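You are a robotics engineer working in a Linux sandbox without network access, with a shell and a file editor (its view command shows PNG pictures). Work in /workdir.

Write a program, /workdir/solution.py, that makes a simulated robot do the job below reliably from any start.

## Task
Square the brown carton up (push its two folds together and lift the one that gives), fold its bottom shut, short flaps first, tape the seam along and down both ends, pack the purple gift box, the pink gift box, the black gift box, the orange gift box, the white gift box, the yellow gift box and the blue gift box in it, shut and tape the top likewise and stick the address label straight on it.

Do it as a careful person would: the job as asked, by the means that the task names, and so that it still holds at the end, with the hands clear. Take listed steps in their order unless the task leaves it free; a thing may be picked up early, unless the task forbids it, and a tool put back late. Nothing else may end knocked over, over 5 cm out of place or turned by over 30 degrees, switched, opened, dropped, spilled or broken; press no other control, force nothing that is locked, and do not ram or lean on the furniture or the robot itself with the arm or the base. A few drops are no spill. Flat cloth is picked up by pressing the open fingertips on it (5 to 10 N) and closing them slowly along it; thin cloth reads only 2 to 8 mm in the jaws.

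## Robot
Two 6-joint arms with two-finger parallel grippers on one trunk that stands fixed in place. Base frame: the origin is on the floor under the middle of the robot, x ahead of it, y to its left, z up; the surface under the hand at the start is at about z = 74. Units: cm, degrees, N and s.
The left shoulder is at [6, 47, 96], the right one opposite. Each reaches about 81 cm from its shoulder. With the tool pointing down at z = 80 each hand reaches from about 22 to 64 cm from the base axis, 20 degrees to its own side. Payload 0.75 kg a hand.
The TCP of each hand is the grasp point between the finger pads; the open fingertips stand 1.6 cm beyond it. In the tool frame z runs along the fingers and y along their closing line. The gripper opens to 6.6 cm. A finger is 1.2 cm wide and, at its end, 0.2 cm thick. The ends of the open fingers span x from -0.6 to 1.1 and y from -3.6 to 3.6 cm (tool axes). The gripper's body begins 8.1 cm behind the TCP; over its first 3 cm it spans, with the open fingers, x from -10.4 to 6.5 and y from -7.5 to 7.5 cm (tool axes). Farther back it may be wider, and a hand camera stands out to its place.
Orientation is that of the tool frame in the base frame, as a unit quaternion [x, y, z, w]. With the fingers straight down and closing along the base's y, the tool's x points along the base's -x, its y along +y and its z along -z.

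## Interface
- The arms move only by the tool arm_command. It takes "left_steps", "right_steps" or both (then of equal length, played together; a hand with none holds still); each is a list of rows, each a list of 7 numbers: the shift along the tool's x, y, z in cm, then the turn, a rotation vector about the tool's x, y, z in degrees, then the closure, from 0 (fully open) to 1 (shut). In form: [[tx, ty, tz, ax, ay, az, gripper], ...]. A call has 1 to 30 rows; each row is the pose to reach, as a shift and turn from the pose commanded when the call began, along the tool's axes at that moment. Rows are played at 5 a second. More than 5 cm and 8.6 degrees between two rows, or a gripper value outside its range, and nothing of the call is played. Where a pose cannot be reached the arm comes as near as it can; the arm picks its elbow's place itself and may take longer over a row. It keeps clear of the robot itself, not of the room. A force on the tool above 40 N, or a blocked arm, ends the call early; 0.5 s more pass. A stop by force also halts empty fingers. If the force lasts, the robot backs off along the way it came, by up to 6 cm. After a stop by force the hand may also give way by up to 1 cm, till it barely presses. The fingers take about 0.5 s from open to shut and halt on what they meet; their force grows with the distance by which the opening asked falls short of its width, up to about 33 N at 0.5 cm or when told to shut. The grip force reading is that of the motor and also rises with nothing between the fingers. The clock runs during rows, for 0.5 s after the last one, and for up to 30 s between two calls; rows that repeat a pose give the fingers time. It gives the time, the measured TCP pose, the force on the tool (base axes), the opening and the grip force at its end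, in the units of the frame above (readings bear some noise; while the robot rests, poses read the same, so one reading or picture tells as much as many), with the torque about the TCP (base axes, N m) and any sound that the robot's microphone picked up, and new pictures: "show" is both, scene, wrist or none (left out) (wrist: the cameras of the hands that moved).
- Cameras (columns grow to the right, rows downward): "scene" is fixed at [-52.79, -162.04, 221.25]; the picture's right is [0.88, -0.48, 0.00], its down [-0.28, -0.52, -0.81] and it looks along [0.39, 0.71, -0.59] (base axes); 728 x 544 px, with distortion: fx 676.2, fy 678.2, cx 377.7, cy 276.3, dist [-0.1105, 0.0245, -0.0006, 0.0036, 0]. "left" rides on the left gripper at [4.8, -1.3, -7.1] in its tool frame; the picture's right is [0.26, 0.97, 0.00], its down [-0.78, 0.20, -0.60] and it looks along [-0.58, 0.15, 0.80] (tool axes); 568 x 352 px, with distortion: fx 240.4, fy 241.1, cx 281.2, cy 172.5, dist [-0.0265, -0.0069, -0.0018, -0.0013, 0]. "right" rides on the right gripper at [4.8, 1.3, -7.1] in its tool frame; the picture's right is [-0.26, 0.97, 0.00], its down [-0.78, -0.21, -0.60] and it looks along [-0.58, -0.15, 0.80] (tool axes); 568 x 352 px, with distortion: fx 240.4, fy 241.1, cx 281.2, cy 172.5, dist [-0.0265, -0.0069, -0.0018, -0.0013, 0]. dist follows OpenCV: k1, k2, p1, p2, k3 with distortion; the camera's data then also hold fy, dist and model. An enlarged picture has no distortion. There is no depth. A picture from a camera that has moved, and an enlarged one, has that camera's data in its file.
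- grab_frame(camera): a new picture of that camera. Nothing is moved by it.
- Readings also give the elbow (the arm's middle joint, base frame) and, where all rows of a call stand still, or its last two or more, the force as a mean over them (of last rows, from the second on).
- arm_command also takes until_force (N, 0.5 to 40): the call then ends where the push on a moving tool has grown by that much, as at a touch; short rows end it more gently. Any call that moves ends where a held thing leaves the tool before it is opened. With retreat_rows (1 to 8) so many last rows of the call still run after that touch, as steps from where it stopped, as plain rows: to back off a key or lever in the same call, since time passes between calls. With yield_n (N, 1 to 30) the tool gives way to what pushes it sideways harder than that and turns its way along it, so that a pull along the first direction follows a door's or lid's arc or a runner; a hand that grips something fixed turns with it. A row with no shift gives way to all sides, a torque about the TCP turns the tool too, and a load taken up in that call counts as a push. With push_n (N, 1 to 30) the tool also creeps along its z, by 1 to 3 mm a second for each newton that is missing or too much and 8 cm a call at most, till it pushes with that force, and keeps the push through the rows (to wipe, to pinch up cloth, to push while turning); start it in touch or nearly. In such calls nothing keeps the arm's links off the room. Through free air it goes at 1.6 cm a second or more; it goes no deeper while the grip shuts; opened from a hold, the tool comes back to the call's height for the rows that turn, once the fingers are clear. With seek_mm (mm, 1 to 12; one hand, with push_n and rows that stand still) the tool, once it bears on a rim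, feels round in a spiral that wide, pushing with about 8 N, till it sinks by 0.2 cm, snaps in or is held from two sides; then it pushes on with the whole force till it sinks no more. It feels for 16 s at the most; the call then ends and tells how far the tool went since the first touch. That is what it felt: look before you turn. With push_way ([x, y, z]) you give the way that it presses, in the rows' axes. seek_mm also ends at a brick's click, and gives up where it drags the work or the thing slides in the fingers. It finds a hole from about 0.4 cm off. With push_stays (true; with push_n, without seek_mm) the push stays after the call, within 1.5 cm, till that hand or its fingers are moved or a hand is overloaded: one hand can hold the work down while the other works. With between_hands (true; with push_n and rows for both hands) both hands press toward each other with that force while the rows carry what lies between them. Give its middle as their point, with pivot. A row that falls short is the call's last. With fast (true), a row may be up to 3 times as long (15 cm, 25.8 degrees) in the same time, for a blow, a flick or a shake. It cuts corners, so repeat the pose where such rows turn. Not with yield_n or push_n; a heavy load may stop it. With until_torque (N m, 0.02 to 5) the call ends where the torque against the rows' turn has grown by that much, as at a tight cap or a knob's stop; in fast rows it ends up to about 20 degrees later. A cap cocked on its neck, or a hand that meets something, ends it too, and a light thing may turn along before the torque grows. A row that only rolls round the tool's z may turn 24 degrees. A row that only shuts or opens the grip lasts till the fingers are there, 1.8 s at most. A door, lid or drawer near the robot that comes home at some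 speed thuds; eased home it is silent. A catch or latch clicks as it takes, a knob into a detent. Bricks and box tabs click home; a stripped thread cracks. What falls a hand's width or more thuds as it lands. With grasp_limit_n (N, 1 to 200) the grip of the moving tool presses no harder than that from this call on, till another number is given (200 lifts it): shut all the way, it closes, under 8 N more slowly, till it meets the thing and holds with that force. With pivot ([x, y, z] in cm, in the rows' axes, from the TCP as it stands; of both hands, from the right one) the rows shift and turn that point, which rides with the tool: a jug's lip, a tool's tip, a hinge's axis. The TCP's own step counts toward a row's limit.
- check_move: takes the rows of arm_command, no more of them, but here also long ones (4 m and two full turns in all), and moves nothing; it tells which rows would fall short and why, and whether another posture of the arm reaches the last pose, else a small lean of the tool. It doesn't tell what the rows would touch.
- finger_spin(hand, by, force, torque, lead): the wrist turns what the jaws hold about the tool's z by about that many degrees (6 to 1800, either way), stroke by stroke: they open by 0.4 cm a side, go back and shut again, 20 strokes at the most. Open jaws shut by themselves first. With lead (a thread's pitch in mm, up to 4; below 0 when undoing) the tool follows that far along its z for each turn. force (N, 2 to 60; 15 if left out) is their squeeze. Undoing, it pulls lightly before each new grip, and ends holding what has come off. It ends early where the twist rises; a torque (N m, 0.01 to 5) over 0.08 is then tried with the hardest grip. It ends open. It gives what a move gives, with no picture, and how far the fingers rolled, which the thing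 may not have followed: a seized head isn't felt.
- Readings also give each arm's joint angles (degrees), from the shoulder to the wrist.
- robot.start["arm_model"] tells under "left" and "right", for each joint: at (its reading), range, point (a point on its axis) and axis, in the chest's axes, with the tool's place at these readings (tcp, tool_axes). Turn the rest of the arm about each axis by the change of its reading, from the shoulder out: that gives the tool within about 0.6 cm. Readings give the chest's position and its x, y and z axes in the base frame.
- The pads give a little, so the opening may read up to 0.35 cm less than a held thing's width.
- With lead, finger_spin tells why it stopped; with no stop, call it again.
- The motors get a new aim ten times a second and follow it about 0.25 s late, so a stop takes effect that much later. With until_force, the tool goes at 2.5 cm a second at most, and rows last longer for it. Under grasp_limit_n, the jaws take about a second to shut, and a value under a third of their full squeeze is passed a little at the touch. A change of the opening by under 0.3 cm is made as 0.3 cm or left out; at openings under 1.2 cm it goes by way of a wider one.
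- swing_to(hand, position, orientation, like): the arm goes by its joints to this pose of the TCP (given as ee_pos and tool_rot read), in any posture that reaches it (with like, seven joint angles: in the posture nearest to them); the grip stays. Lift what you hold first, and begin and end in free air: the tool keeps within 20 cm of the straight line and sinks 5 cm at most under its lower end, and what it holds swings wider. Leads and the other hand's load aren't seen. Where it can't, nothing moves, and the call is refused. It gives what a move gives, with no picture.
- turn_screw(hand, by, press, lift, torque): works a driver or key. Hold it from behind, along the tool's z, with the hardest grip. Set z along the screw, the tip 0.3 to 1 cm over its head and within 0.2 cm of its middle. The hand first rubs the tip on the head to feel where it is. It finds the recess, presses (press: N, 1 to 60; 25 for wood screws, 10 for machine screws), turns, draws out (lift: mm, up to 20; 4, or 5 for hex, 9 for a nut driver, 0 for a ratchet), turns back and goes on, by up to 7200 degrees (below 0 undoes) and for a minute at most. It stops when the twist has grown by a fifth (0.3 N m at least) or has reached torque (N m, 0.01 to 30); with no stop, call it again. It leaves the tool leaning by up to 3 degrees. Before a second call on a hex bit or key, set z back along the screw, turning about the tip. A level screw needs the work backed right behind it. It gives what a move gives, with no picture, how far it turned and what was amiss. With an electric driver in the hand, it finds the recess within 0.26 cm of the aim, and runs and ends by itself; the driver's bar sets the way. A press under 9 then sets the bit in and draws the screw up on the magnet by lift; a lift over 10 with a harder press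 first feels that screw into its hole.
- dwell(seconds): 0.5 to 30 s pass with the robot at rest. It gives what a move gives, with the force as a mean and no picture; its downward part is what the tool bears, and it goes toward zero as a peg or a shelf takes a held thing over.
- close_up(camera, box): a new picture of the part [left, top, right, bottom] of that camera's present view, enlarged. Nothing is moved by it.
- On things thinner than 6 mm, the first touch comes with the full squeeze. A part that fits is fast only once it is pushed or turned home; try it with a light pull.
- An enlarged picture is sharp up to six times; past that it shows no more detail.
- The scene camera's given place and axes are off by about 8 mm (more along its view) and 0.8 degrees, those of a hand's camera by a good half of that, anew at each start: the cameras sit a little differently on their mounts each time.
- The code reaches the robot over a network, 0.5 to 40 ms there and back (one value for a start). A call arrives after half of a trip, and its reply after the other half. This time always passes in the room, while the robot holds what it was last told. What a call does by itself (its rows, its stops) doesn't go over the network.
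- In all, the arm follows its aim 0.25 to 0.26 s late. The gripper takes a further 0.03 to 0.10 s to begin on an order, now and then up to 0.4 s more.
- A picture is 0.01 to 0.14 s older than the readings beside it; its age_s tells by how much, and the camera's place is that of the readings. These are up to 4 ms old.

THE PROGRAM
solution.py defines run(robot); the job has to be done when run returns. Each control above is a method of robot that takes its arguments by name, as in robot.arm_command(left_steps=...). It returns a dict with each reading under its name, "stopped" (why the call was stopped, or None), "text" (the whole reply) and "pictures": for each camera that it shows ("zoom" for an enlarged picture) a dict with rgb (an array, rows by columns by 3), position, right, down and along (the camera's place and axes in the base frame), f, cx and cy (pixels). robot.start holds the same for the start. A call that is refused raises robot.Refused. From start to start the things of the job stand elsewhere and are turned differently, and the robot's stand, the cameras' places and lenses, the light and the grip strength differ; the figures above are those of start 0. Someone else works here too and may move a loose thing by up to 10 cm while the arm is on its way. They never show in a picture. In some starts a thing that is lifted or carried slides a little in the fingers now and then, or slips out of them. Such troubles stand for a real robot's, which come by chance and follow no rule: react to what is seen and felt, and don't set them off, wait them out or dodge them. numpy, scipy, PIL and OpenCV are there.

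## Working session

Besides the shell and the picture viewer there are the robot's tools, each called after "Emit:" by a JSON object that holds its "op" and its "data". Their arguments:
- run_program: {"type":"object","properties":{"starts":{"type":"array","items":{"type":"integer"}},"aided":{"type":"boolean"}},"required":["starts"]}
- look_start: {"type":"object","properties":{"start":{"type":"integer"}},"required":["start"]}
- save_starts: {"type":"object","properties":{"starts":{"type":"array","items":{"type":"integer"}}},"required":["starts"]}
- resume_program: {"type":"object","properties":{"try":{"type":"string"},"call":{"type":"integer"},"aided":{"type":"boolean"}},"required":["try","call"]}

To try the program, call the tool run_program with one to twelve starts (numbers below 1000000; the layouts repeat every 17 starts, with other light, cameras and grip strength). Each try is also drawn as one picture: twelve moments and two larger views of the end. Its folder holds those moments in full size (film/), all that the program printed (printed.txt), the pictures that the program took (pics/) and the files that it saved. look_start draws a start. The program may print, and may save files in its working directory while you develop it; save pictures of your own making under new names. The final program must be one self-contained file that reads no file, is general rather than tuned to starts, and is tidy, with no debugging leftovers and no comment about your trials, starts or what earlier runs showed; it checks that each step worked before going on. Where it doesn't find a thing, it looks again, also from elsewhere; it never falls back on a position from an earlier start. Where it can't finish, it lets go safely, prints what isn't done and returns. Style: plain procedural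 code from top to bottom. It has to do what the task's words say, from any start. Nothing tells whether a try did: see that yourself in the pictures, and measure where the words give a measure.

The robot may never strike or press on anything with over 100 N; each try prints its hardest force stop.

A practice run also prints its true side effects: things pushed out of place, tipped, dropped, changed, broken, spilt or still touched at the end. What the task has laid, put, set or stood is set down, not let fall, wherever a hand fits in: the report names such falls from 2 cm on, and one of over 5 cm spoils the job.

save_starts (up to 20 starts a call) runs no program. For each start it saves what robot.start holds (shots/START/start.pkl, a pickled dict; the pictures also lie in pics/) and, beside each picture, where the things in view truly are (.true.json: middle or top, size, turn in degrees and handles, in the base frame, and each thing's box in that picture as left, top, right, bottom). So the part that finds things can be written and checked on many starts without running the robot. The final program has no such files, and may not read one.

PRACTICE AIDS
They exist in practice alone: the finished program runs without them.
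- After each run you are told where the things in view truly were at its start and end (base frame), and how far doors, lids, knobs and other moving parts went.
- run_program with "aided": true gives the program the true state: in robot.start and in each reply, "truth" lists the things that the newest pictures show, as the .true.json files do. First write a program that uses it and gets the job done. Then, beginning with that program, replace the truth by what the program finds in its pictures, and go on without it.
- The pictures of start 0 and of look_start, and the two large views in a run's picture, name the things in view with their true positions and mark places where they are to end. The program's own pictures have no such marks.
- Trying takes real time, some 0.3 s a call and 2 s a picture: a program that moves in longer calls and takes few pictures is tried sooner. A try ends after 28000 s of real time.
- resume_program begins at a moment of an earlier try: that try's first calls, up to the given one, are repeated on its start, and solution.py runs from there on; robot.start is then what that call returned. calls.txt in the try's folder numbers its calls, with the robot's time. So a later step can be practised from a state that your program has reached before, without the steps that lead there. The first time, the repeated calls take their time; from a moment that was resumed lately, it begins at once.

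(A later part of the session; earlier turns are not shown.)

```bash
cd /workdir; cat src/room.py src/shapes.py
```

```text
# ---------------------------------------------------------------- keeping clear

ROOM = {}
BERTH = 3.0


def prism(T, outline, low, high):
    """A convex solid: the corners of its lower and upper face, anticlockwise. Over eight corners a face, it counts as round."""
    outline = np.asarray(outline, float)
    return np.array([apply(T, np.column_stack([outline, np.full(len(outline), z)])) for z in (low, high)])


def block(T, low, high):
    return prism(T, [(low[0], low[1]), (high[0], low[1]), (high[0], high[1]), (low[0], high[1])], low[2], high[2])


def drum(T, centre, radius, low, high, corners=32):
    angles = np.linspace(0, 2 * np.pi, corners, endpoint=False)
    return prism(T, np.column_stack([np.cos(angles), np.sin(angles)]) * radius + centre[:2], low, high)


def furnish():
    """The robot's stand, the table and the walls, as blocks that the arms keep out of."""
    here = np.eye(4)
    ROOM.update(table=[block(here, (10, -120, 60), (100, 90, TABLE))],
                walls=[block(here, (85, -120, 60), (100, 90, 200)), block(here, (-40, 64, 60), (100, 90, 200))],
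                neighbour=[block(here, (20, -120, 60), (100, -66, 92)), block(here, (55, -120, 60), (100, -62, 112))],
                stand=[block(here, (-20, -62, 70), (19, 62, 83.5)), block(here, (-8, -6, 70), (7, 6, 170))])


def hand_balls(hand):
    """Balls that cover the hand, in the tool's frame: a centre and a radius each."""
    half = opening(hand) / 2
    fingers_ = [(0.25 + edge * 0.2 * back, side * (half + 0.1 + 0.17 * back), 1.6 - back, 0.6 + 0.17 * back)
                for side in (1, -1) for edge in (1, -1) for back in (0.3, 1.5, 3.0, 4.7, 6.6)]
    rail = [(0, y, -8.8, 2.4) for y in (-6, -3, 0, 3, 6)]
    return np.array(fingers_ + rail + [(4.8, -1.3 * SIDE[hand], -8.2, 2.5), (-8.5, 0, -12, 3.4), (-4.5, 0, -12.3, 3),
                                       (0, 0, -13, 3.8), (0, 0, -19, 4)])


def balls_along(first, last, count, radius):
    return np.column_stack([np.linspace(first, last, count), np.full(count, radius)])


def arm_balls(hand, q):
    """Balls that cover the hand, what it holds and the arm, in the base frame; the last four are the arm's foot."""
    elbow, wrist, T = arm_frames(hand, q)
    balls = np.vstack([hand_balls(hand), STATE[hand]["held"]])
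    knee = SHOULDER[hand] + rot_z(-SIDE[hand] * q[0]) @ rot_y(q[1]) @ UP * 30
    return np.vstack([np.column_stack([apply(T, balls[:, :3]), balls[:, 3]]), balls_along(wrist, elbow, 7, 4.5)[1:],
                      balls_along(knee, SHOULDER[hand], 7, 4.0)[:6], balls_along(SHOULDER[hand], SHOULDER[hand] - 8 * UP, 2, 8.5)])


def other(hand):
    return HANDS[hand == "left"]


def gauge(hand, ignore=()):
    """A function that tells, for joint angles, the gap between this arm and each block, and last the other arm or its own foot."""
    blocks = np.array([solid for name, solids in ROOM.items() if name not in ignore for solid in solids])
    edges = np.stack([blocks[:, 0, 1], blocks[:, 0, 3], blocks[:, 1, 0]], 1) - blocks[:, :1, 0]
    centres, sizes = blocks.mean((1, 2)), np.linalg.norm(edges, axis=2)
    axes = edges / sizes[..., None]
    beside = np.vstack([arm_balls(other(hand), joints(other(hand))) + (0, 0, 0, 2), arm_balls(hand, joints(hand))[-2:]])

    def gaps(q):
        balls = arm_balls(hand, q)[:-4]
        beyond = np.abs((balls[:, :3] - centres[:, None]) @ axes.transpose(0, 2, 1)) - sizes[:, None] / 2
        outside = np.linalg.norm(beyond.clip(0), axis=2) + beyond.max(2).clip(max=0) - balls[:, 3]
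        apart = np.linalg.norm(balls[:, None, :3] - beside[:, :3], axis=2) - balls[:, 3:] - beside[:, 3]
        return np.append(outside.min(1), apart.min())

    return gaps


def sweep(a, b):
    """About how far the hand goes between two postures, in cm."""
    return np.abs(b - a) @ vec(0.9, 0.9, 0.7, 0.35, 0.35, 0.2)


def route(hand, first, last):
    """Postures by which the arm gets from one to the other without touching anything."""
    gaps = gauge(hand)
    need = np.minimum(BERTH, np.minimum(gaps(first), gaps(last)) - 0.3)

    def free(a, b):
        return all((gaps(q) >= need).all() for q in np.linspace(a, b, 3 + int(sweep(a, b) / 2.5)))

    if free(first, last):
        return [last]
    chance = np.random.default_rng(0)
    stops = (first + chance.uniform(-0.2, 1.2, (900, 1)).clip(0, 1) * (last - first)
             + chance.normal(size=(900, 6)) * chance.uniform(0.2, 1.3, (900, 1)) * (25, 30, 30, 30, 30, 25))
    stops = [q for q in stops if (q > JOINT_LOW + 12).all() and (q < JOINT_HIGH - 4).all() and abs(q[4]) > 10
             and 25 < q[2] < 150 and (gaps(q) >= need + 1).all()]
    ahead, behind = [], []
    for stop in sorted(stops, key=lambda q: sweep(first, q) + sweep(q, last)):
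        reached, leads = free(first, stop), free(stop, last)
        if reached and leads:
            return [stop, last]
        for a, b in [(stop, b) for b in behind[:8] if reached] + [(a, stop) for a in ahead[:8] if leads]:
            if free(a, b):
                return [a, b, last]
        ahead, behind = ahead + [stop] * reached, behind + [stop] * leads
    raise Trouble("the %s arm has no free way" % hand)


def glide(hand, first, last):
    """Swings between two postures, in parts where the tool would stray far from the straight line."""
    postures = np.linspace(first, last, 13)
    path = np.array([arm_frames(hand, q)[2][:3, 3] for q in postures])
    stray = np.linalg.norm(path - np.linspace(path[0], path[-1], 13), axis=1).max()
    if stray > 14 or path[:, 2].min() < path[[0, -1], 2].min() - 3:
        middle = next((postures[k] for k in (6, 5, 7, 4, 8) if abs(postures[k, 4]) > 10), postures[6])
        glide(hand, first, middle)
        glide(hand, middle, last)
    elif not swing(hand, last):
        raise Trouble("the %s arm met something on its way" % hand)


def travel(hand, q):
    """Takes the arm through free air to these joint angles."""
    stops = [joints(hand)] + route(hand, joints(hand), q)
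    for first, last in zip(stops, stops[1:]):
        glide(hand, first, last)


def choose(hand, ways, ignore=(), reach=15.0, gap=1.5):
    """The first of these ways that the arm can follow with room to spare, else the best one; and the posture it begins in."""
    gaps, best = gauge(hand, ignore), (-1.0, None, None)
    for way in ways:
        for postures, margin in follow(hand, way):
            if (margin - 2) / reach > best[0]:
                merit = min((margin - 2) / reach, min(gaps(q).min() for q in postures) / gap, 1.0)
                best = max(best, (merit - sweep(joints(hand), postures[0]) / 5000, way, postures[0]), key=lambda item: item[0])
        if best[0] > 0.93:
            break
    if best[0] < -0.15:
        raise Trouble("the %s hand cannot get there" % hand)
    return best[1:]


def facing(hand, place, along, roll=0.0):
    """Tool axes with the fingers this way and the camera toward the shoulder, then rolled."""
    outward = unit((np.asarray(place) - SHOULDER[hand]) * (1, 1, 0))
    return tool_axes(along, np.cross(UP, outward)) @ rot_z(roll)


# ---------------------------------------------------------------- the things

GIFT = vec(5.0, 5.0, 3.8)
ROLLER, ROLL, HANDLE = vec(14.15, -5.1, 0.0), vec(3.67, 0.92, 0.0), vec(-8.9, -1.72, 0.0)


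def gift_solids(x, y, yaw, z=TABLE):
    return [block(flat_pose(x, y, yaw, z), GIFT * (-0.5, -0.5, 0), GIFT * (0.5, 0.5, 1))]


def flat_solids(x, y, yaw):
    """The flat carton about the middle of the long wall that it lies on: x toward its right fold."""
    T = flat_pose(x, y, yaw)
    return [block(T, (5.25, -13.65, 1.0), (29.1, 13.65, 1.37)),
            block(T @ pose((-12, 0, 0.55), rot_y(-2)), (-0.1, -13.3, -0.17), (16.75, 13.3, 0.17))]


def gun_solids(T):
    """The tape gun about its middle: x from the handle to the roller, z along the roll's axis, away from the side plate."""
    angles = np.radians(np.arange(16) // 4 * 90 + np.tile((10, 35, 55, 80), 4))
    ring = np.column_stack([np.cos(angles), np.sin(angles)])
    handle = prism(T @ pose(HANDLE, np.roll(np.eye(3), 1, 0)), 0.7 * ring + np.sign(ring) * (0.45, 0.9), -6.35, 6.35)
    plate = prism(T, [(-3.8, -3.1), (9.6, -4.55), (9.6, -1.5), (3.7, 2.6), (-3.8, 2.25)], -2.9, -2.65)
    return [handle, drum(T, ROLL, 5.4, -2.4, 2.4), drum(T, ROLL, 3.78, 2.3, 2.42), drum(T, ROLLER, 1.2, -2.6, 2.6, 16), plate]


def lying_gun_solids(x, y, yaw):
    return gun_solids(flat_pose(x, y, yaw, TABLE + 2.9))


def feeder_solids(x, y, yaw):
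    """The feeder, and the label that it offers toward its -y."""
    T = flat_pose(x, y, yaw)
    return [block(T, (-5.9, -5.0, 0), (5.9, 5.8, 7.3)), block(T, (-3.8, -8.3, 7.48), (3.8, 3.1, 7.5))]


def easel_solids(x, y, yaw):
    return [block(flat_pose(x, y, yaw) @ pose((0, 0, 0), rot_y(28.5)), (0, -21.1, 0), (0.3, 21.1, 30.3))]
```

```bash
cd /workdir; cat src/vision.py
```

```text
# ---------------------------------------------------------------- pictures and solids

MOUNT = {}


def view_of(picture, hand=None):
    """A picture with its camera, and how far off the arms are in each part of it."""
    view = dict(rgb=picture["rgb"], tone=np.sqrt(cv2.GaussianBlur(picture["rgb"].astype(np.float32), (0, 0), 0.7)), hand=hand,
                given=pose(picture["position"], np.column_stack([picture["right"], picture["down"], picture["along"]])),
                focal=vec(picture["f"], picture.get("fy", picture["f"])), centre=vec(picture["cx"], picture["cy"]),
                dist=np.asarray(picture.get("dist", np.zeros(5)), float), motors=hand and motor_angles(hand), edges={})
    view["eye"] = eye_of(view)
    balls = np.vstack([arm_balls(side, joints(side)) for side in HANDS])
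    centres, grid = balls[:, :3] - view["eye"][:3, 3], np.indices(view["rgb"][::4, ::4].shape[:2])[::-1]
    ranges = np.linalg.norm(centres, axis=1)
    ahead = rays(view, grid.reshape(2, -1).T * 4 + 1.5) @ centres.T
    hit = (ahead > 0) & (ranges ** 2 - ahead ** 2 < balls[:, 3] ** 2) & (ranges > balls[:, 3] + 2.5)
    view["arms"] = np.where(hit, ahead, 999).min(1).reshape(grid.shape[1:])
    return view


def eye_of(view):
    """Where the camera of this view truly was, as far as is known."""
    hand = view["hand"]
    if hand is None:
        return MOUNT["scene"] @ view["given"]
    return arm_frames(hand, view["motors"] + STATE[hand]["offsets"])[2] @ MOUNT[hand]


def mount_cameras():
    MOUNT["scene"] = np.eye(4)
    for hand in HANDS:
        s = SIDE[hand]
        MOUNT[hand] = pose((4.8, -1.3 * s, -7.1), tool_axes((-0.576, 0.153 * s, 0.803), (-0.776, 0.205 * s, -0.596)))


def project(view, points):
    local = apply(inv(view["eye"]), np.atleast_2d(points))
    x, y = np.clip(local[:, :2] / np.maximum(local[:, 2:], 0.1), -1.7, 1.7).T
    k1, k2, p1, p2, k3 = view["dist"]
    r2 = x * x + y * y
    gain = 1 + r2 * (k1 + r2 * (k2 + r2 * k3))
    bent = np.column_stack([x * gain + 2 * p1 * x * y + p2 * (r2 + 2 * x * x), y * gain + p1 * (r2 + 2 * y * y) + 2 * p2 * x * y])
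    return bent * view["focal"] + view["centre"]


def rays(view, pixels):
    matrix = np.array([[view["focal"][0], 0, view["centre"][0]], [0, view["focal"][1], view["centre"][1]], [0, 0, 1]])
    flat = cv2.undistortPoints(np.asarray(pixels, float).reshape(-1, 1, 2), matrix, view["dist"])[:, 0]
    lines = np.column_stack([flat, np.ones(len(flat))]) @ view["eye"][:3, :3].T
    return lines / np.linalg.norm(lines, axis=1)[:, None]


def sight(view, points):
    """The pixels of these points, and which of them lie in the picture and clear of the arms."""
    pixels, offsets = project(view, points), np.atleast_2d(points) - view["eye"][:3, 3]
    size = vec(*view["rgb"].shape[1::-1])
    inside = (pixels > 3).all(1) & (pixels < size - 4).all(1) & (offsets @ view["eye"][:3, 2] > 1)
    pixels = pixels * inside[:, None]
    return pixels, inside & (np.linalg.norm(offsets, axis=1) < view["arms"][pixels[:, 1].astype(int) // 4, pixels[:, 0].astype(int) // 4])


def sample(image, pixels):
    grid = pixels.reshape(-1, pixels.shape[-2], 2).astype(np.float32)
    values = cv2.remap(image, grid[..., 0], grid[..., 1], cv2.INTER_LINEAR, borderMode=cv2.BORDER_REPLICATE)
    return values.reshape(pixels.shape[:-1] + image.shape[2:])


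def faces_of(solid):
    """Outward normals and offsets: the sides, then the lower and the upper face."""
    low, high = solid
    cap = np.cross(low[1] - low[0], low[2] - low[1])
    normals = np.vstack([np.cross(np.roll(low, -1, 0) - low, high - low), -cap, cap])
    normals /= np.linalg.norm(normals, axis=1)[:, None]
    return normals, (normals * np.vstack([low, low[0], high[0]])).sum(1)


def hidden(points, eye, solids, skin=0.06):
    """Which points lie behind these solids."""
    out = np.zeros(len(points), bool)
    for solid in solids:
        normals, offsets = faces_of(solid)
        start, rate = normals @ eye - offsets + skin, (points - eye) @ normals.T
        cross = -start / np.where(np.abs(rate) < 1e-9, 1e-9, rate)
        enter = np.where(rate < 0, cross, 0).max(1)
        out |= np.maximum(enter, 0) < np.where(rate >= 0, cross, 1).min(1).clip(max=1)
    return out


def edge_marks(solids, view, spacing, others=()):
    """Marks along the edges that show: the two corners (counted through all solids) that each lies between, and how far along."""
    eye, marks, first = view["eye"][:3, 3], [], 0
    for solid in solids:
        normals, offsets = faces_of(solid)
        seen, k = normals @ eye > offsets, solid.shape[1]
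        for i in range(k):
            j = (i + 1) % k
            for a, b, shows in ((i, j, seen[i] or seen[k]), (k + i, k + j, seen[i] or seen[k + 1]),
                                (j, k + j, seen[i] != seen[j] if k > 8 else seen[i] or seen[j])):
                if shows:
                    marks.append((first + a, first + b))
        first += 2 * k
    corners, pairs = corners_of(solids), np.array(marks)
    lengths = np.linalg.norm(project(view, corners[pairs[:, 0]]) - project(view, corners[pairs[:, 1]]), axis=1)
    counts = np.clip(np.round(lengths / spacing), lengths > spacing / 4, 40).astype(int)
    pairs, shares = np.repeat(pairs, counts, 0), np.concatenate([(np.arange(n) + 0.5) / max(n, 1) for n in counts])
    points = marked(corners, (pairs, shares))
    keep = ~hidden(points, eye, list(solids) + list(others))
    return pairs[keep], shares[keep]


def corners_of(solids):
    return np.concatenate([solid.reshape(-1, 3) for solid in solids])


def marked(corners, marks, further=0.0):
    pairs, shares = marks
    return corners[pairs[:, 0]] + (shares[:, None] + further) * (corners[pairs[:, 1]] - corners[pairs[:, 0]])


def edge_profiles(view, corners, marks, reach):
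    """For each mark its pixel, the edge's normal there, and the colour contrast at steps along that normal."""
    pixels = project(view, marked(corners, marks))
    along = project(view, marked(corners, marks, 0.01)) - pixels
    along /= np.maximum(np.linalg.norm(along, axis=1), 1e-9)[:, None]
    normals, steps = along[:, ::-1] * (1, -1), np.arange(-reach - 1, reach + 1.01, 0.5)
    lines = pixels[:, None] + normals[:, None] * steps[None, :, None]
    tones = sum(sample(view["tone"], lines + along[:, None] * k) for k in (-1.5, 0, 1.5)) / 3
    return pixels, normals, steps[1:-1], np.linalg.norm(tones[:, 2:] - tones[:, :-2], axis=2)


def match_edges(view, corners, marks, reach):
    """For each mark the nearest strong edge in the picture: a pixel on it, its normal and how much it counts."""
    pixels, normals, steps, contrast = edge_profiles(view, corners, marks, reach)
    peaks = (contrast[:, 1:-1] >= contrast[:, 2:]) & (contrast[:, 1:-1] >= contrast[:, :-2])
    merit = peaks * np.sqrt(contrast[:, 1:-1]) * np.exp(-0.7 * (steps[1:-1] / reach) ** 2)
    best, rows = merit.argmax(1) + 1, np.arange(len(pixels))
    before, peak, after = (contrast[rows, best + k] for k in (-1, 0, 1))
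    shift = steps[best] + np.clip(0.25 * (before - after) / np.minimum(before - 2 * peak + after, -1e-6), -0.5, 0.5)
    return pixels + normals * shift[:, None], normals, np.clip((peak - 0.12) / 0.4, 0, 1) * (merit.max(1) > 0)


def fit_edges(views, model, start, spread, reaches=(8, 5, 3, 2), spacing=7, others=()):
    """Moves the numbers of a model till its edges lie on those in the views. `model` gives the solids, and may move the
    views' cameras. Returns the numbers, their standard errors and the share of the marks that found an edge."""
    x, spread = np.array(start, float), np.asarray(spread, float)
    eyes = [view["eye"] for view in views]
    for reach in reaches:
        solids, found = model(x), []
        corners = corners_of(solids)
        for view, eye in zip(views, eyes):
            placed = dict(view, eye=eye)
            marks = edge_marks(solids, placed, spacing, others)
            seen = sight(placed, marked(corners, marks))[1]
            if seen.any():
                marks = marks[0][seen], marks[1][seen]
                found.append((view, marks, *match_edges(placed, corners, marks, reach)))
        if not found:
            return x, spread, 0.0

        def misses(numbers):
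            moved = corners_of(model(numbers))
            return np.concatenate([((project(view, marked(moved, marks)) - pixels) * normals).sum(1)
                                   for view, marks, pixels, normals, _ in found])

        miss, trust = misses(x), np.concatenate([item[4] for item in found])
        slopes = np.column_stack([(misses(x + 0.01 * step) - miss) / 0.01 for step in np.diag(spread)])
        change = np.zeros(len(x))
        for width in np.geomspace(max(reach, 3 * np.median(np.abs(miss))), max(0.7, reach / 5), 7):
            weights = trust / (1 + ((miss + slopes @ change) / width) ** 2) ** 2 / 4
            stiffness = slopes.T @ (slopes * weights[:, None]) + np.eye(len(x))
            change = -np.linalg.solve(stiffness, slopes.T @ (weights * miss) + (x - start) / spread)
        x = x + change * spread
        model(x)
        eyes = [view["eye"] for view in views]
    share = np.mean((np.abs(miss + slopes @ change) < 1.2) & (trust > 0.3))
    return x, np.sqrt(np.diag(np.linalg.inv(stiffness))) * spread, share


def edge_maps(view, slack):
    """How strong an edge there is within `slack` pixels, for each of eight directions across it."""
    if slack not in view["edges"]:
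        tone = cv2.GaussianBlur(view["tone"], (0, 0), 0.6)
        dx, dy = (cv2.Sobel(tone, -1, *order) / 8 for order in ((1, 0), (0, 1)))
        across = [np.linalg.norm(dx * np.cos(a) + dy * np.sin(a), axis=2) for a in np.arange(8, dtype=np.float32) * np.pi / 8]
        clear = [np.maximum(across[k] - 1.5 * across[k - 4] - 0.03, 0) for k in range(8)]
        kernel = cv2.getStructuringElement(cv2.MORPH_ELLIPSE, (2 * slack + 1,) * 2)
        view["edges"][slack] = np.array([cv2.GaussianBlur(cv2.dilate(c / (c + 0.15), kernel), (0, 0), 0.5 * slack + 0.3) for c in clear])
    return view["edges"][slack]


def scale_at(view, point):
    """Pixels to a centimetre at this point."""
    return view["focal"][0] / max(5.0, (point - view["eye"][:3, 3]) @ view["eye"][:3, 2])


def edge_scores(view, solids, moves, step, others=()):
    """For each of these moves of the solids, the summed strength of the picture's edges at theirs; and the number of marks."""
    corners = corners_of(solids)
    marks = edge_marks(solids, view, max(4.0, step * 2), others)
    points = marked(corners, marks)
    along = project(view, marked(corners, marks, 0.01)) - project(view, points)
    sectors = np.round(np.arctan2(along[:, 0], -along[:, 1]) / np.pi * 8).astype(int) % 8
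    pixels, seen = sight(view, (points @ moves[:, :3, :3].transpose(0, 2, 1) + moves[:, None, :3, 3]).reshape(-1, 3))
    columns, rows = np.round(pixels).astype(int).T
    strengths = edge_maps(view, int(round(step / 2)))[np.tile(sectors, len(moves)), rows, columns]
    return ((strengths - 0.2) * seen).reshape(len(moves), -1).sum(1), len(points)


def disc(reach, step):
    line = np.arange(-np.floor(reach / step), np.floor(reach / step) + 1) * step
    return np.array([(x, y, 0) for x in line for y in line if np.hypot(x, y) <= reach])


def search(views, model, guess, reach, turns, step=0.4, others=()):
    """The place and heading near the guess at which the model's edges best meet those in the views; and how well."""
    moves, best = np.array([pose(shift) for shift in disc(reach, step)]), (None, -1.0)
    for yaw in guess[2] + np.asarray(turns, float):
        solids = model(guess[0], guess[1], yaw)
        sums, counts = zip(*[edge_scores(view, solids, moves, step * scale_at(view, solids[0][1, 0]), others) for view in views])
        scores = sum(sums) / max(1, sum(counts))
        if scores.max() > best[1]:
            best = vec(*(guess[:2] + moves[scores.argmax(), :2, 3]), yaw), scores.max()
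    return best


def settle(view, solids, reach=7.0):
    """Turns the view's camera till the solids lie best on the picture."""
    eye, best = view["eye"], (view["eye"], -np.inf)
    moves = eye @ np.array([pose((0, 0, 0), from_rotvec(tilt)) for tilt in disc(reach, 0.8)]) @ inv(eye)
    for roll in (-3, -1, 1, 3):
        rolled = eye @ pose((0, 0, 0), rot_z(roll))
        scores = edge_scores(dict(view, eye=rolled), solids, moves, 4.5)[0]
        if scores.max() > best[1]:
            best = inv(moves[scores.argmax()]) @ rolled, scores.max()
    view["eye"] = best[0]


def nudge(numbers):
    """The pose of a shift and a rotation vector."""
    return pose(numbers[:3], from_rotvec(numbers[3:6]))


def flat_pose(x, y, yaw, z=TABLE):
    return pose((x, y, z), rot_z(yaw))
```

```bash
cd /workdir; cat src/survey.py; cat src/dev.py
```

```text
# ---------------------------------------------------------------- looking and finding

GIFTS = ("purple", "pink", "black", "orange", "white", "yellow", "blue")
MODELS = dict({name: gift_solids for name in GIFTS}, carton=flat_solids, gun=lying_gun_solids, feeder=feeder_solids, easel=easel_solids)
PLACES = {}
GREY = vec(-0.18, 0.28)
TINTS = dict(purple=(0.19, 0.86, -0.3), pink=(0.18, 0.42, 0.2), black=(-0.15, 0.27, -1.0), orange=(0.42, -0.55, -0.25),
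             white=(-0.19, 0.3, 0.4), yellow=(-0.13, -0.6, 0.2), blue=(-0.4, 0.8, -0.1), red=(0.65, 0.2, -0.2))
PLAN = np.stack(np.meshgrid(np.arange(18, 82, 0.5), np.arange(-62, 60, 0.5), [0.0], indexing="ij"), -1)[:, :, 0]


def look(hand):
    return view_of(call("grab_frame", camera=hand)["pictures"][hand], hand)


def zoom(point, radius):
    """An enlarged picture of the scene camera around this point."""
    whole = dict(STATE["scene"], eye=eye_of(STATE["scene"]))
    size = vec(*whole["rgb"].shape[1::-1])
    half = np.minimum(size / size[1] * radius * scale_at(whole, point), size / 2 - 1)
    middle = np.clip(project(whole, point)[0], half, size - 1 - half)
    box = np.round([middle - half, middle + half]).astype(int).ravel().tolist()
    return view_of(call("close_up", camera="scene", box=box)["pictures"]["zoom"])


def peek(hand, target, bearing=0.0, tilt=15.0, roll=0.0, distance=30.0):
    """Aims the hand's camera at the target, leaning `tilt` toward a bearing counted from the shoulder's, and takes a picture."""
    outward = np.degrees(np.arctan2(*(target - SHOULDER[hand])[[1, 0]]))
    ways = []
    for share, more, further in [(s, m, f) for s, m in ((1, 0), (0.6, 0), (0.6, 15), (0.3, 30), (0, 45)) for f in (0, -5, 6)]:
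        along = unit(lean(heading(outward + bearing * SIDE[hand]), tilt * share) + heading(outward) * np.tan(np.radians(more)))
        point = MOUNT[hand][:3, 3] + unit((-0.25, 0, 1)) * (distance + further)
        ways.append([put(point, target, facing(hand, target, along, roll * SIDE[hand]))])
    travel(hand, choose(hand, ways, reach=8.0, gap=BERTH)[1])
    return look(hand)


def stand_aside(hand, points):
    """Parks the arm where it hides the fewest of these points from the scene camera."""
    eye, gaps = eye_of(STATE["scene"])[:3, 3], gauge(hand)
    lines = (points - eye) / np.linalg.norm(points - eye, axis=1)[:, None]

    def cost(q):
        balls = arm_balls(hand, q)
        centres = balls[:, :3] - eye
        covered = ((centres ** 2).sum(1) - (lines @ centres.T) ** 2 < balls[:, 3] ** 2).any(1)
        return covered.mean() + sweep(joints(hand), q) / 2000

    parks = [vec(waist, shoulder, pitch - shoulder, 0, 175 - pitch, 0) for waist in (-30, -10, 10, 35)
             for shoulder in (-50, -25, 0) for pitch in (60, 80, 100)]
    travel(hand, min((q for q in parks if gaps(q).min() > BERTH), key=cost, default=joints(hand)))


def tints_of(view):
    """For each pixel its redness, blueness and lightness, set against the table's."""
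    if "tints" not in view:
        logs = np.log(cv2.GaussianBlur(view["rgb"].astype(np.float32), (0, 0), 1.0) + 4)
        tints = np.dstack([logs[..., 0] - logs[..., 1], logs[..., 2] - logs[..., 1], logs.mean(2)])
        pixels, seen = sight(view, PLAN[14:90:2, 28:-20:2].reshape(-1, 3) + TABLE * UP)
        table = sample(tints, pixels[None])[0][seen] if seen.sum() > 50 else tints[::9, ::9].reshape(-1, 3)
        brown = (table[:, 0] > 0.07) & (table[:, 1] < -0.15)
        view["tints"] = tints - (np.median(table[brown], 0) if brown.sum() > 20 else vec(0.2, -0.35, np.median(table[:, 2])))
    return view["tints"]


def likeness(tints, colour):
    """How much these tints look like the colour, from 0 to 1; a colour may show paler or deeper."""
    hue, light = np.array(TINTS[colour][:2]) - GREY, TINTS[colour][2]
    depth = np.clip((tints[..., :2] - GREY) @ hue / (hue @ hue), 0.7 if colour == "orange" else 0.55, 1.7)[..., None]
    off = (tints[..., :2] - GREY - depth * hue) / (0.06 + 0.08 * depth * np.linalg.norm(hue))
    return np.exp(-0.5 * ((off ** 2).sum(-1) + ((tints[..., 2] - light) / (0.5 if hue @ hue > 0.01 else 0.33)) ** 2))


def colour_plans(views, colours, heights, others=()):
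    """For each colour a plan of the table: how much of it the views show at these heights."""
    sums, counts = np.zeros((len(colours),) + PLAN.shape[:2]), 0.5
    for view in views:
        for height in heights:
            points = PLAN.reshape(-1, 3) + (TABLE + height) * UP
            pixels, seen = sight(view, points)
            seen[seen] = ~hidden(points[seen], view["eye"][:3, 3], others, skin=-0.7)
            tints, seen = sample(tints_of(view), pixels.reshape(PLAN.shape[:2] + (2,))), seen.reshape(PLAN.shape[:2])
            sums, counts = sums + np.array([likeness(tints, colour) for colour in colours]) * seen, counts + seen
    return {colour: cv2.GaussianBlur(plan / counts, (0, 0), 2.0) for colour, plan in zip(colours, sums)}


def on_plan(plan, points):
    cells = (points[..., 1::-1] - PLAN[0, 0, 1::-1]) / 0.5
    return sample(plan, cells) if points.ndim > 1 else sample(plan, cells[None])[0]


def peaks(plan, count):
    """The places of the highest peaks of a plan."""
    plan, found = plan.copy(), []
    while len(found) < count and plan.max() > 0.12:
        found.append(PLAN[np.unravel_index(plan.argmax(), plan.shape)])
        plan[np.linalg.norm(PLAN - found[-1], axis=2) < 4.5] = 0
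    return found


def seeing(views, place, others=()):
    """The views that show this place best."""
    point = vec(*place[:2], TABLE + 3.5)
    views = [view for view in views if sight(view, point)[1][0] and not hidden(point[None], view["eye"][:3, 3], others)[0]]
    return sorted(views, key=lambda view: -scale_at(view, point) * unit(view["eye"][:3, 3] - point)[2])[:5]


def find_gifts(views, names, others, within=True):
    """The places of those of these gift boxes that show clearly, within a part of the plan."""
    plans, spots = colour_plans(views, names, (1.0, 2.3, 3.6), others), []
    for name in names:
        contrast = (plans[name] - 0.8 * cv2.GaussianBlur(plans[name], (0, 0), 9.0)) * within
        spots += [spot for spot in peaks(contrast, 4) if all(np.linalg.norm(spot - known) > 2 for known in spots)]
    boxes = [search(seeing(views, spot, others), gift_solids, spot, 2.0, range(0, 90, 9), 0.4, others)
             for spot in spots if seeing(views, spot, others)]
    merits = [(score + 0.5 * on_plan(plans[name], place), name, place) for place, score in boxes for name in names
              if score > 0.3 and on_plan(plans[name], place) > 0.15]
    found = {}
    for _, name, place in sorted(merits, key=lambda item: -item[0]):
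        if name not in found and all(np.hypot(*(place - known)[:2]) > 4.5 for known in found.values()):
            found[name] = place
    return found


def find_by_colour(views, model, patches, heights, others, within=True):
    """The place of a thing that has these coloured patches (colour, x, y) on it, or None."""
    plans, yaws = colour_plans(views, sorted({patch[0] for patch in patches}), heights, others), np.arange(-180, 180, 10)
    maps = np.array([np.mean([on_plan(plans[colour], PLAN + rot_z(yaw) @ (x, y, 0)) for colour, x, y in patches], 0) for yaw in yaws])
    best = None, 0.3
    for spot in peaks(maps.max(0) * within, 3):
        merits = np.array([on_plan(plan, spot) for plan in maps])
        for yaw in yaws[(merits >= np.maximum(np.roll(merits, 1), np.roll(merits, -1))) & (merits > 0.7 * merits.max())]:
            if seeing(views, spot, others):
                found = search(seeing(views, spot, others), model, vec(*spot[:2], yaw), 2.5, range(-15, 16, 3), 0.5, others)
                best = max(best, found, key=lambda item: item[1])
    return best[0]


def find_by_outline(views, model, guess, reach, turns, others):
    """The place of a large thing, or None."""
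    rough = search(views[:1] + seeing(views[1:], guess)[:3], model, guess, reach, range(-turns, turns + 1, 3), 1.0, others)[0]
    place, score = search(views, model, rough, 1.6, range(-3, 4), 0.4, others)
    return place if score > 0.03 else None


def find_gun(views, others, within=True):
    patches = [("red", x, HANDLE[1]) for x in (-13, -9, -5)] + [("red", *ROLL[:2]), ("orange", 8.2, 1), ("orange", 3.7, 5.4)]
    return find_by_colour(views, lying_gun_solids, patches, (3.0, 4.2), others, within)


def find_feeder(views, others, within=True):
    patches = [("white", x, y) for x in (-2.6, 2.6) for y in (-7, -2.5, 2)] + [("black", -4.9, 1), ("black", 4.9, 1), ("black", 0, 4.5)]
    return find_by_colour(views, feeder_solids, patches, (7.4,), others, within)


def find_things(views):
    """Notes the places of the things that show, the large ones first, since they hide the others."""
    PLACES.clear()
    for name, find in (("easel", lambda others: find_by_outline(views, easel_solids, vec(69, -4, 0), 15, 24, others)),
                       ("gun", lambda others: find_gun(views, others)), ("feeder", lambda others: find_feeder(views, others))):
        place = find(solids_at(PLACES))
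        if place is not None:
            PLACES[name] = place
    PLACES.update(find_gifts(views, GIFTS, solids_at(PLACES)))
    place = find_by_outline(views, flat_solids, vec(40, 7, -85), 16, 36, solids_at(PLACES))
    if place is not None:
        PLACES["carton"] = place


def solids_at(places):
    return [solid for name, place in places.items() for solid in MODELS[name](*place)]


def calibrate(views):
    """Fits the arms' offsets, the cameras' mounts and the things' places to all views at once. Gives the share of edges met."""
    mount_cameras()
    mounts, scene = dict(MOUNT), views[0]["given"]

    def model(x):
        MOUNT["scene"] = scene @ nudge(x[:6]) @ inv(scene)
        for hand, numbers in zip(HANDS, x[6:36].reshape(2, 15)):
            STATE[hand]["offsets"], MOUNT[hand] = numbers[:6], mounts[hand] @ nudge(numbers[9:])
            SHOULDER[hand] = SHOULDER_PLAN * (1, SIDE[hand], 1) + numbers[6:9]
        for view in views:
            view["eye"] = eye_of(view)
        PLACES.update(zip(list(PLACES), x[36:].reshape(-1, 3)))
        return solids_at(PLACES)

    arm = [0.4, 0.4, 0.6, 1.5, 1.5, 1.8, 0.6, 0.4, 0.3, 0.4, 0.4, 0.7, 0.6, 0.6, 0.6]
    return fit_edges(views, model, np.concatenate([np.zeros(36), *PLACES.values()]),
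                     [0.8, 0.8, 1.5, 0.8, 0.8, 0.8] + arm * 2 + [3, 3, 5] * len(PLACES), (7, 7, 5, 3, 2))[2]


def note(name, place):
    """Notes where a thing is, for the eyes and for the arms."""
    PLACES[name] = place
    ROOM[name] = MODELS[name](*place)
    if name == "gun":
        T = flat_pose(*place)
        ROOM[name] = [block(T, (-15.4, -3, 0), (-2, -0.4, 4.6)), block(T, (-2, -4.6, 0), (9.2, 6.4, 5.6)), block(T, (9, -6.4, 0), (15.4, -0.5, 5.6))]


def survey():
    """Looks at the table from many sides, finds everything and learns how the arms and cameras are off."""
    ROOM["unseen"] = [block(np.eye(4), (10, -90, 70), (90, 60, TABLE + 8)), block(pose((57, 0, TABLE), rot_y(26)), (0, -38, 0), (20, 28, 32))]
    for hand in HANDS:
        stand_aside(hand, PLAN[10:110:8, 15:-15:8].reshape(-1, 3) + TABLE * UP)
    views = [view_of(call("grab_frame", camera="scene")["pictures"]["scene"])]
    views += [zoom(vec(x, y, TABLE + 2), 23) for x, y in ((42, 35), (42, 0), (50, -38))]
    find_things(views)
    styles = ((0, 5, 0), (0, 25, -60), (70, 35, 70), (150, 25, 100), (-60, 30, 20), (-70, 30, -100), (0, 25, 0), (100, 35, -70))
    spots = dict(left=((30, 36), (50, 42), (36, 28), (42, 32), (52, 18), (40, 10), (38, 0), (34, 14)),
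                 right=((32, -46), (62, -42), (44, -42), (48, -46), (56, -18), (42, -14), (38, -4), (36, -20)))
    for hand in HANDS:
        park = joints(hand)
        for spot, style in zip(spots[hand], styles):
            views.append(peek(hand, vec(*spot, TABLE + 2), *style))
            settle(views[-1], solids_at(PLACES))
        travel(hand, park)
    find_things(views)
    share = calibrate(views)
    for spot in ((26, 25), (26, -35), (60, 45), (68, -45), (56, 5), (26, 2), (40, 50), (42, -55)):
        if len(PLACES) < len(MODELS):
            hand = HANDS[spot[1] < 0]
            views.append(peek(hand, vec(*spot, TABLE + 2), distance=28))
            find_things(views)
            share = calibrate(views)
    if len(PLACES) < len(MODELS) or share < 0.4:
        raise Trouble("could not make out the %s" % ", ".join(name for name in MODELS if name not in PLACES))
    del ROOM["unseen"]
    for name, place in PLACES.items():
        note(name, place)
    for hand in HANDS:
        swing(hand, joints(hand))


import pickle, os, glob, copy
from PIL import Image
np.set_printoptions(precision=2, suppress=True, linewidth=200)
DEV = dict(n=0, log=[])
_call = call

def call(name, **arguments):
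    reply = _call(name, **arguments)
    DEV["n"] += 1
    if reply.get("truth"): DEV["truth"] = reply["truth"]
    return reply

_move = move
def move(*a, **k):
    ok = _move(*a, **k)
    r = STATE["reply"]
    for h in HANDS:
        if k.get(h) is not None and ok:
            s = STATE[h]
            DEV["log"].append((h, s["q"], posture(h, s["aim"], s["q"])[0], posture(h, at(h), s["q"])[0], s["slack"], r[h + "_wrist_force"], r[h + "_ft_torque"], DEV["n"], s["load"]))
    return ok

def show(h, tag=""):
    r = STATE["reply"]; T = at(h); A = goal(h)
    print(DEV["n"], tag, h[0], "pos", T[:3, 3].round(1), "lag", lag(h).round(1), "rot", rotvec(T[:3, :3] @ A[:3, :3].T).round(1), "F", np.round(r[h + "_wrist_force"]), "w", r[h + "_grip_width"], "q", joints(h).round().astype(int))

def dproject(p, X):
    d = np.atleast_2d(X) - p["position"]
    z = d @ p["along"]
    x, y = d @ p["right"] / z, d @ p["down"] / z
    return np.column_stack([p["cx"] + p["f"] * x, p["cy"] + p.get("fy", p["f"]) * y])

def snap(cam, name=None, box=None):
    r = call("grab_frame", camera=cam) if box is None else call("close_up", camera=cam, box=[int(b) for b in box])
    p = next(iter(r["pictures"].values()))
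    name = "%s%03d" % (name or cam[0], DEV["n"])
    Image.fromarray(p["rgb"]).save(name + ".png")
    pickle.dump(p | {"truth": r.get("truth"), "tools": {h: at(h) for h in HANDS}, "q": {h: motor_angles(h) for h in HANDS}, "w": {h: opening(h) for h in HANDS}, "slack": {h: STATE[h]["slack"] for h in HANDS}}, open(name + ".pkl", "wb"))
    return p

def dzoom(X, radius=25):
    p = DEV.get("scene") or STATE["robot"].start["pictures"]["scene"]
    u, v = dproject(p, X)[0]
    r = radius * p["f"] / np.linalg.norm(X - p["position"])
    return snap("scene", "z", [max(0, u - r * 1.33), max(0, v - r), min(727, u + r * 1.33), min(543, v + r)])

def things():
    t = DEV.get("truth") or STATE["robot"].start["truth"]
    return t["things"] if isinstance(t, dict) else t

def truth(name):
    return next((x for x in things() if x["name"] == name), None)

def angles(X=None, radius=25):
    snap("scene") if X is None else dzoom(np.asarray(X, float), radius)
    short = lambda s: "".join(w[0] for w in s.replace("brown carton", "").replace("bottom", "B").replace("top", "T").replace("flap", "").replace("wall", "W").replace("red tape", "").split()) or "C"
    print("   ", DEV["n"], "; ".join("%s %s" % (short(x["name"]), "%d" % x["now"] if "now" in x else (x.get("centre", x.get("top")), x.get("yaw"), x.get("tilt"))) for x in sorted(things(), key=lambda x: x["name"]) if "carton" in x["name"] or "tape" in x["name"]))

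_view_of = view_of
def view_of(picture, hand=None):
    v = _view_of(picture, hand)
    name = "%s%03d" % (hand[0] if hand else "S" if "dist" in picture and np.any(picture["dist"]) else "z", DEV["n"])
    if "robot" in STATE and DEV.get("save", True):
        pickle.dump(picture | {"truth": DEV.get("truth"), "q": {h: motor_angles(h) for h in HANDS}, "w": {h: opening(h) for h in HANDS}, "cal": calib()}, open(name + ".pkl", "wb"))
        Image.fromarray(picture["rgb"]).save(name + ".png")
    v["file"] = name
    return v

def calib():
    return copy.deepcopy(dict(mount=MOUNT, shoulder=SHOULDER, offsets={h: STATE[h]["offsets"] for h in HANDS}, places=PLACES, room=ROOM, held={h: STATE[h]["held"] for h in HANDS}))

def versus():
    """Found places against the truth."""
    T = {t["name"]: t for t in things()}; out = []
    for n, p in PLACES.items():
        t = next((t for k, t in T.items() if "yaw" in t and "centre" in t and (k == "brown carton" if n == "carton" else n + " gift" in k if n in GIFTS else k.endswith(n))), None)
        if t: out.append("%s %.1f %.1f %.0f" % (n[:3], p[0] - t["centre"][0], p[1] - t["centre"][1], wrap(p[2] - t["yaw"], 90 if n in GIFTS else 360)))
    print("   vs truth:", "; ".join(out))

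def checkpoint(**extra):
    keep = {k: v for k, v in STATE.items() if k != "robot"}
    keep["reply"] = {k: v for k, v in keep["reply"].items() if k != "pictures"}
    pickle.dump(dict(state=keep, n=DEV["n"], truth=DEV.get("truth"), scene=DEV.get("scene") or STATE["robot"].start["pictures"]["scene"], extra=extra, cal=calib()), open("ck%d.pkl" % DEV["n"], "wb"))
    print("CHECKPOINT", DEV["n"])

def resume(robot, run, n):
    c = pickle.load(open(glob.glob("/workdir/runs/%03d_*/ck%d.pkl" % (run, n))[0], "rb"))
    if "state" in c: STATE.update(c["state"])
    else:
        STATE["reply"] = c["last"]
        for h in HANDS: STATE[h] = dict(q=c["q"][h], grip=c["grip"][h], load=None, slack=c["slack"][h], goal=c["goal"][h], aim=c["aim"][h])
    STATE["robot"] = robot
    if "cal" in c:
        for d, k in ((MOUNT, "mount"), (SHOULDER, "shoulder"), (PLACES, "places"), (ROOM, "room")): d.update(c["cal"][k])
    DEV.update(n=c["n"], scene=c["scene"], truth=c.get("truth"))
    return c["extra"]

def run(robot):
    try:
        trial(robot)
    except (Trouble, robot.Refused) as e:
        print("TROUBLE", DEV["n"], e)
    pickle.dump(DEV["log"], open("log.pkl", "wb"))
    print(" " * 1500)
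```

```bash
cd /workdir; cat w/off.py; cat w/v9.py; cat w/e42.py; cat w/dry.py; cat mk.sh lp.sh pm.sh
```

```text
import sys, pickle, glob, json
for f in open("/workdir/parts.txt").read().split(): exec(open("/workdir/" + f).read())
from PIL import Image
np.set_printoptions(precision=2, suppress=True, linewidth=200)
def load(f): return pickle.load(open(glob.glob("/workdir/" + f)[0], "rb"))
def tlist(t): return t["things"] if isinstance(t, dict) else t
def overlay(view, solids, scale=2, box=None, colour=(0, 255, 0), others=(), im=None):
    if im is None: im = cv2.resize(view["rgb"], None, fx=scale, fy=scale, interpolation=cv2.INTER_CUBIC)
    P, ok = sight(view, marked(corners_of(solids), edge_marks(solids, view, 5 / scale * 2, others)))
    for p in P[ok]:
        cv2.circle(im, tuple(np.round((p + 0.5) * scale - 0.5).astype(int).tolist()), 1, colour, -1)
    if box is not None: im = im[int(box[1] * scale):int(box[3] * scale), int(box[0] * scale):int(box[2] * scale)]
    return im
def mosaic(ims, cols, f="/workdir/w/m.png"):
    h = max(i.shape[0] for i in ims); w = max(i.shape[1] for i in ims)
    M = np.zeros((h * ((len(ims) + cols - 1) // cols), w * cols, 3), np.uint8)
    for k, i in enumerate(ims): M[k // cols * h:k // cols * h + i.shape[0], k % cols * w:k % cols * w + i.shape[1]] = i
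    Image.fromarray(M).save(f)

def fresh():
    mount_cameras()
    for h in HANDS: STATE[h] = dict(offsets=np.zeros(6), held=np.zeros((0, 4))); SHOULDER[h] = SHOULDER_PLAN * (1, SIDE[h], 1)
def stored(f):
    p = load(f) if not f.startswith("/") else pickle.load(open(f, "rb"))
    STATE["reply"] = {h + "_joint angles": np.insert(p["q"][h], 2, 0) for h in HANDS} | {h + "_grip_width": p["w"][h] for h in HANDS}
    v = view_of(p, {"l": "left", "r": "right"}.get(f.split("/")[-1][0])); v["file"] = f.split("/")[-1][:-4]; v["truth"] = p.get("truth"); v["slack"] = p.get("slack")
    return v
def start_view(s, cam="scene"):
    st = load("shots/%d/start.pkl" % s); STATE["reply"] = st
    return view_of(st["pictures"][cam], None if cam == "scene" else cam)
def start_truth(s):
    T = {t["name"]: t for c in ("scene", "left", "right") for t in tlist(json.load(open("/workdir/shots/%d/pics/000_%s.true.json" % (s % 17, c))))}
    if "brown carton" not in T:
        n, off = next((n, o) for n, o in (("brown carton back wall", 17), ("brown carton left wall", -3.5)) if n in T)
        yaw = np.degrees(np.arctan2(*T[n]["axis"][1::-1])) + 90 - 360
        T["brown carton"] = dict(centre=T[n]["centre"] - off * heading(yaw), yaw=wrap(yaw))
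    for a, b, k in (("address label", "label feeder", 2.6), ("label feeder", "address label", -2.6)):
        if a in T: T.setdefault(b, dict(centre=T[a]["centre"] + k * heading(T[a]["yaw"] + 90), yaw=T[a]["yaw"]))
    return {n.replace(" gift box", "").replace("brown ", "").replace("red tape ", "").replace("label feeder", "feeder").replace("address ", ""): vec(*t["centre"][:2], t["yaw"]) for n, t in T.items() if "yaw" in t and "centre" in t}
def run_views(d): return [stored(f) for f in sorted(glob.glob("/workdir/runs/%s/[lrzS][0-9]*.pkl" % d), key=lambda f: f[-7:])]
def shade(v):
    im = v["rgb"].copy(); m = cv2.resize((v["arms"] < 900).astype(np.uint8), im.shape[1::-1], interpolation=cv2.INTER_NEAREST) > 0
    im[m] = im[m] * 0.7 + (70, 0, 0); return im
fresh()
COL = ("purple", "pink", "black", "orange", "white", "yellow", "blue")
exec(open("/workdir/w/off.py").read())
import time
def report(T,tag):
    out=[]
    for n in MODELS:
        if n not in PLACES: out.append(n+":MISSING")
        elif n in T:
            d=PLACES[n]-T[n]; d[2]=wrap(d[2],90 if n in GIFTS else 360)
            if np.hypot(*d[:2])>lim or abs(d[2])>7: out.append("%s:%s"%(n,d.round(1)))
    print(tag,*out)
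for d in sys.argv[1:]:
    s=int(d.split("start")[1]); fresh(); V=run_views(d); T=start_truth(s); t=time.time()
    Z=[v for v in V if v["file"][0]=="S"][-1:] if d<"073" else [v for v in V if v["file"][0]=="S"][1:2]
    Z+=[v for v in V if v["file"][0]=="z"][:3]; W=[v for v in V if v["hand"]]; W=W[::2] if d<"073" else W[:16]
    lim=4; find_things(Z); report(T,"%s scene %.0fs"%(d,time.time()-t))
    for v in W: settle(v,solids_at(PLACES))
    find_things(Z+W); report(T,"   all %.0fs"%(time.time()-t))
    lim=0.7; sh=calibrate(Z+W); report(T,"   cal %.0fs %.2f"%(time.time()-t,sh))
    print("     ",*[np.r_[STATE[h]["offsets"],SHOULDER[h]-SHOULDER_PLAN*(1,SIDE[h],1),MOUNT[h][:3,3]-(4.8,-1.3*SIDE[h],-7.1)].round(1).tolist() for h in HANDS])

def trial(robot):
    begin(robot); mount_cameras(); furnish()
    STATE["scene"] = view_of(robot.start["pictures"]["scene"])
    survey(); snap("scene", "S"); versus(); checkpoint()
"""Dry run of solution.py against an ideal robot (kinematics only)."""
import sys, os, pickle, json, numpy as np
sys.path.insert(0, "/workdir"); os.makedirs("/tmp/dry", exist_ok=True); os.chdir("/tmp/dry")
import solution as S
class R:
    class Refused(Exception): pass
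    def __init__(s, start):
        s.start = pickle.load(open("/workdir/shots/%d/start.pkl" % start, "rb")); s.start["truth"] = json.load(open("/workdir/shots/%d/pics/000_scene.true.json" % start))
    def __getattr__(s, name):
        def f(**k):
            r = dict(S.STATE["reply"]); r["stopped"] = None; r["pictures"] = {"scene": s.start["pictures"]["scene"]}
            return r
        return f
_j = S.joints
S.joints = lambda h: S.STATE[h]["q"] if "q" in S.STATE[h] else _j(h)
S.opening = lambda h: 6.6 * (1 - S.STATE[h]["grip"])
S.angles = S.snap = S.dzoom = lambda *a, **k: None
if len(sys.argv) > 2: exec(sys.argv[2])
S.run(R(int(sys.argv[1]) if len(sys.argv) > 1 else 14)); print("calls", S.DEV["n"])
#!/bin/bash
# usage: mk.sh files...   (dev build: final sources + dev helpers + the given files)
cd /workdir; cat $(cat parts.txt) src/dev.py "$@" > /workdir/solution.py && python3 -m py_compile /workdir/solution.py && wc -l /workdir/solution.py
#!/bin/bash
d=$(ls -d /workdir/runs/* | tail -1); echo $d; cut -c1-${1:-260} $d/printed.txt | grep -v '^ *$'
#!/bin/bash
# usage: pm.sh cols scale names...   (mosaic from the last run)
d=$(ls -d /workdir/runs/* | tail -1); c=$1; s=$2; shift 2
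rm -f /workdir/w/m.png; cd $d; python3 /workdir/w/mos.py $c $s $(for n in "$@"; do ls $n.png; done)
```

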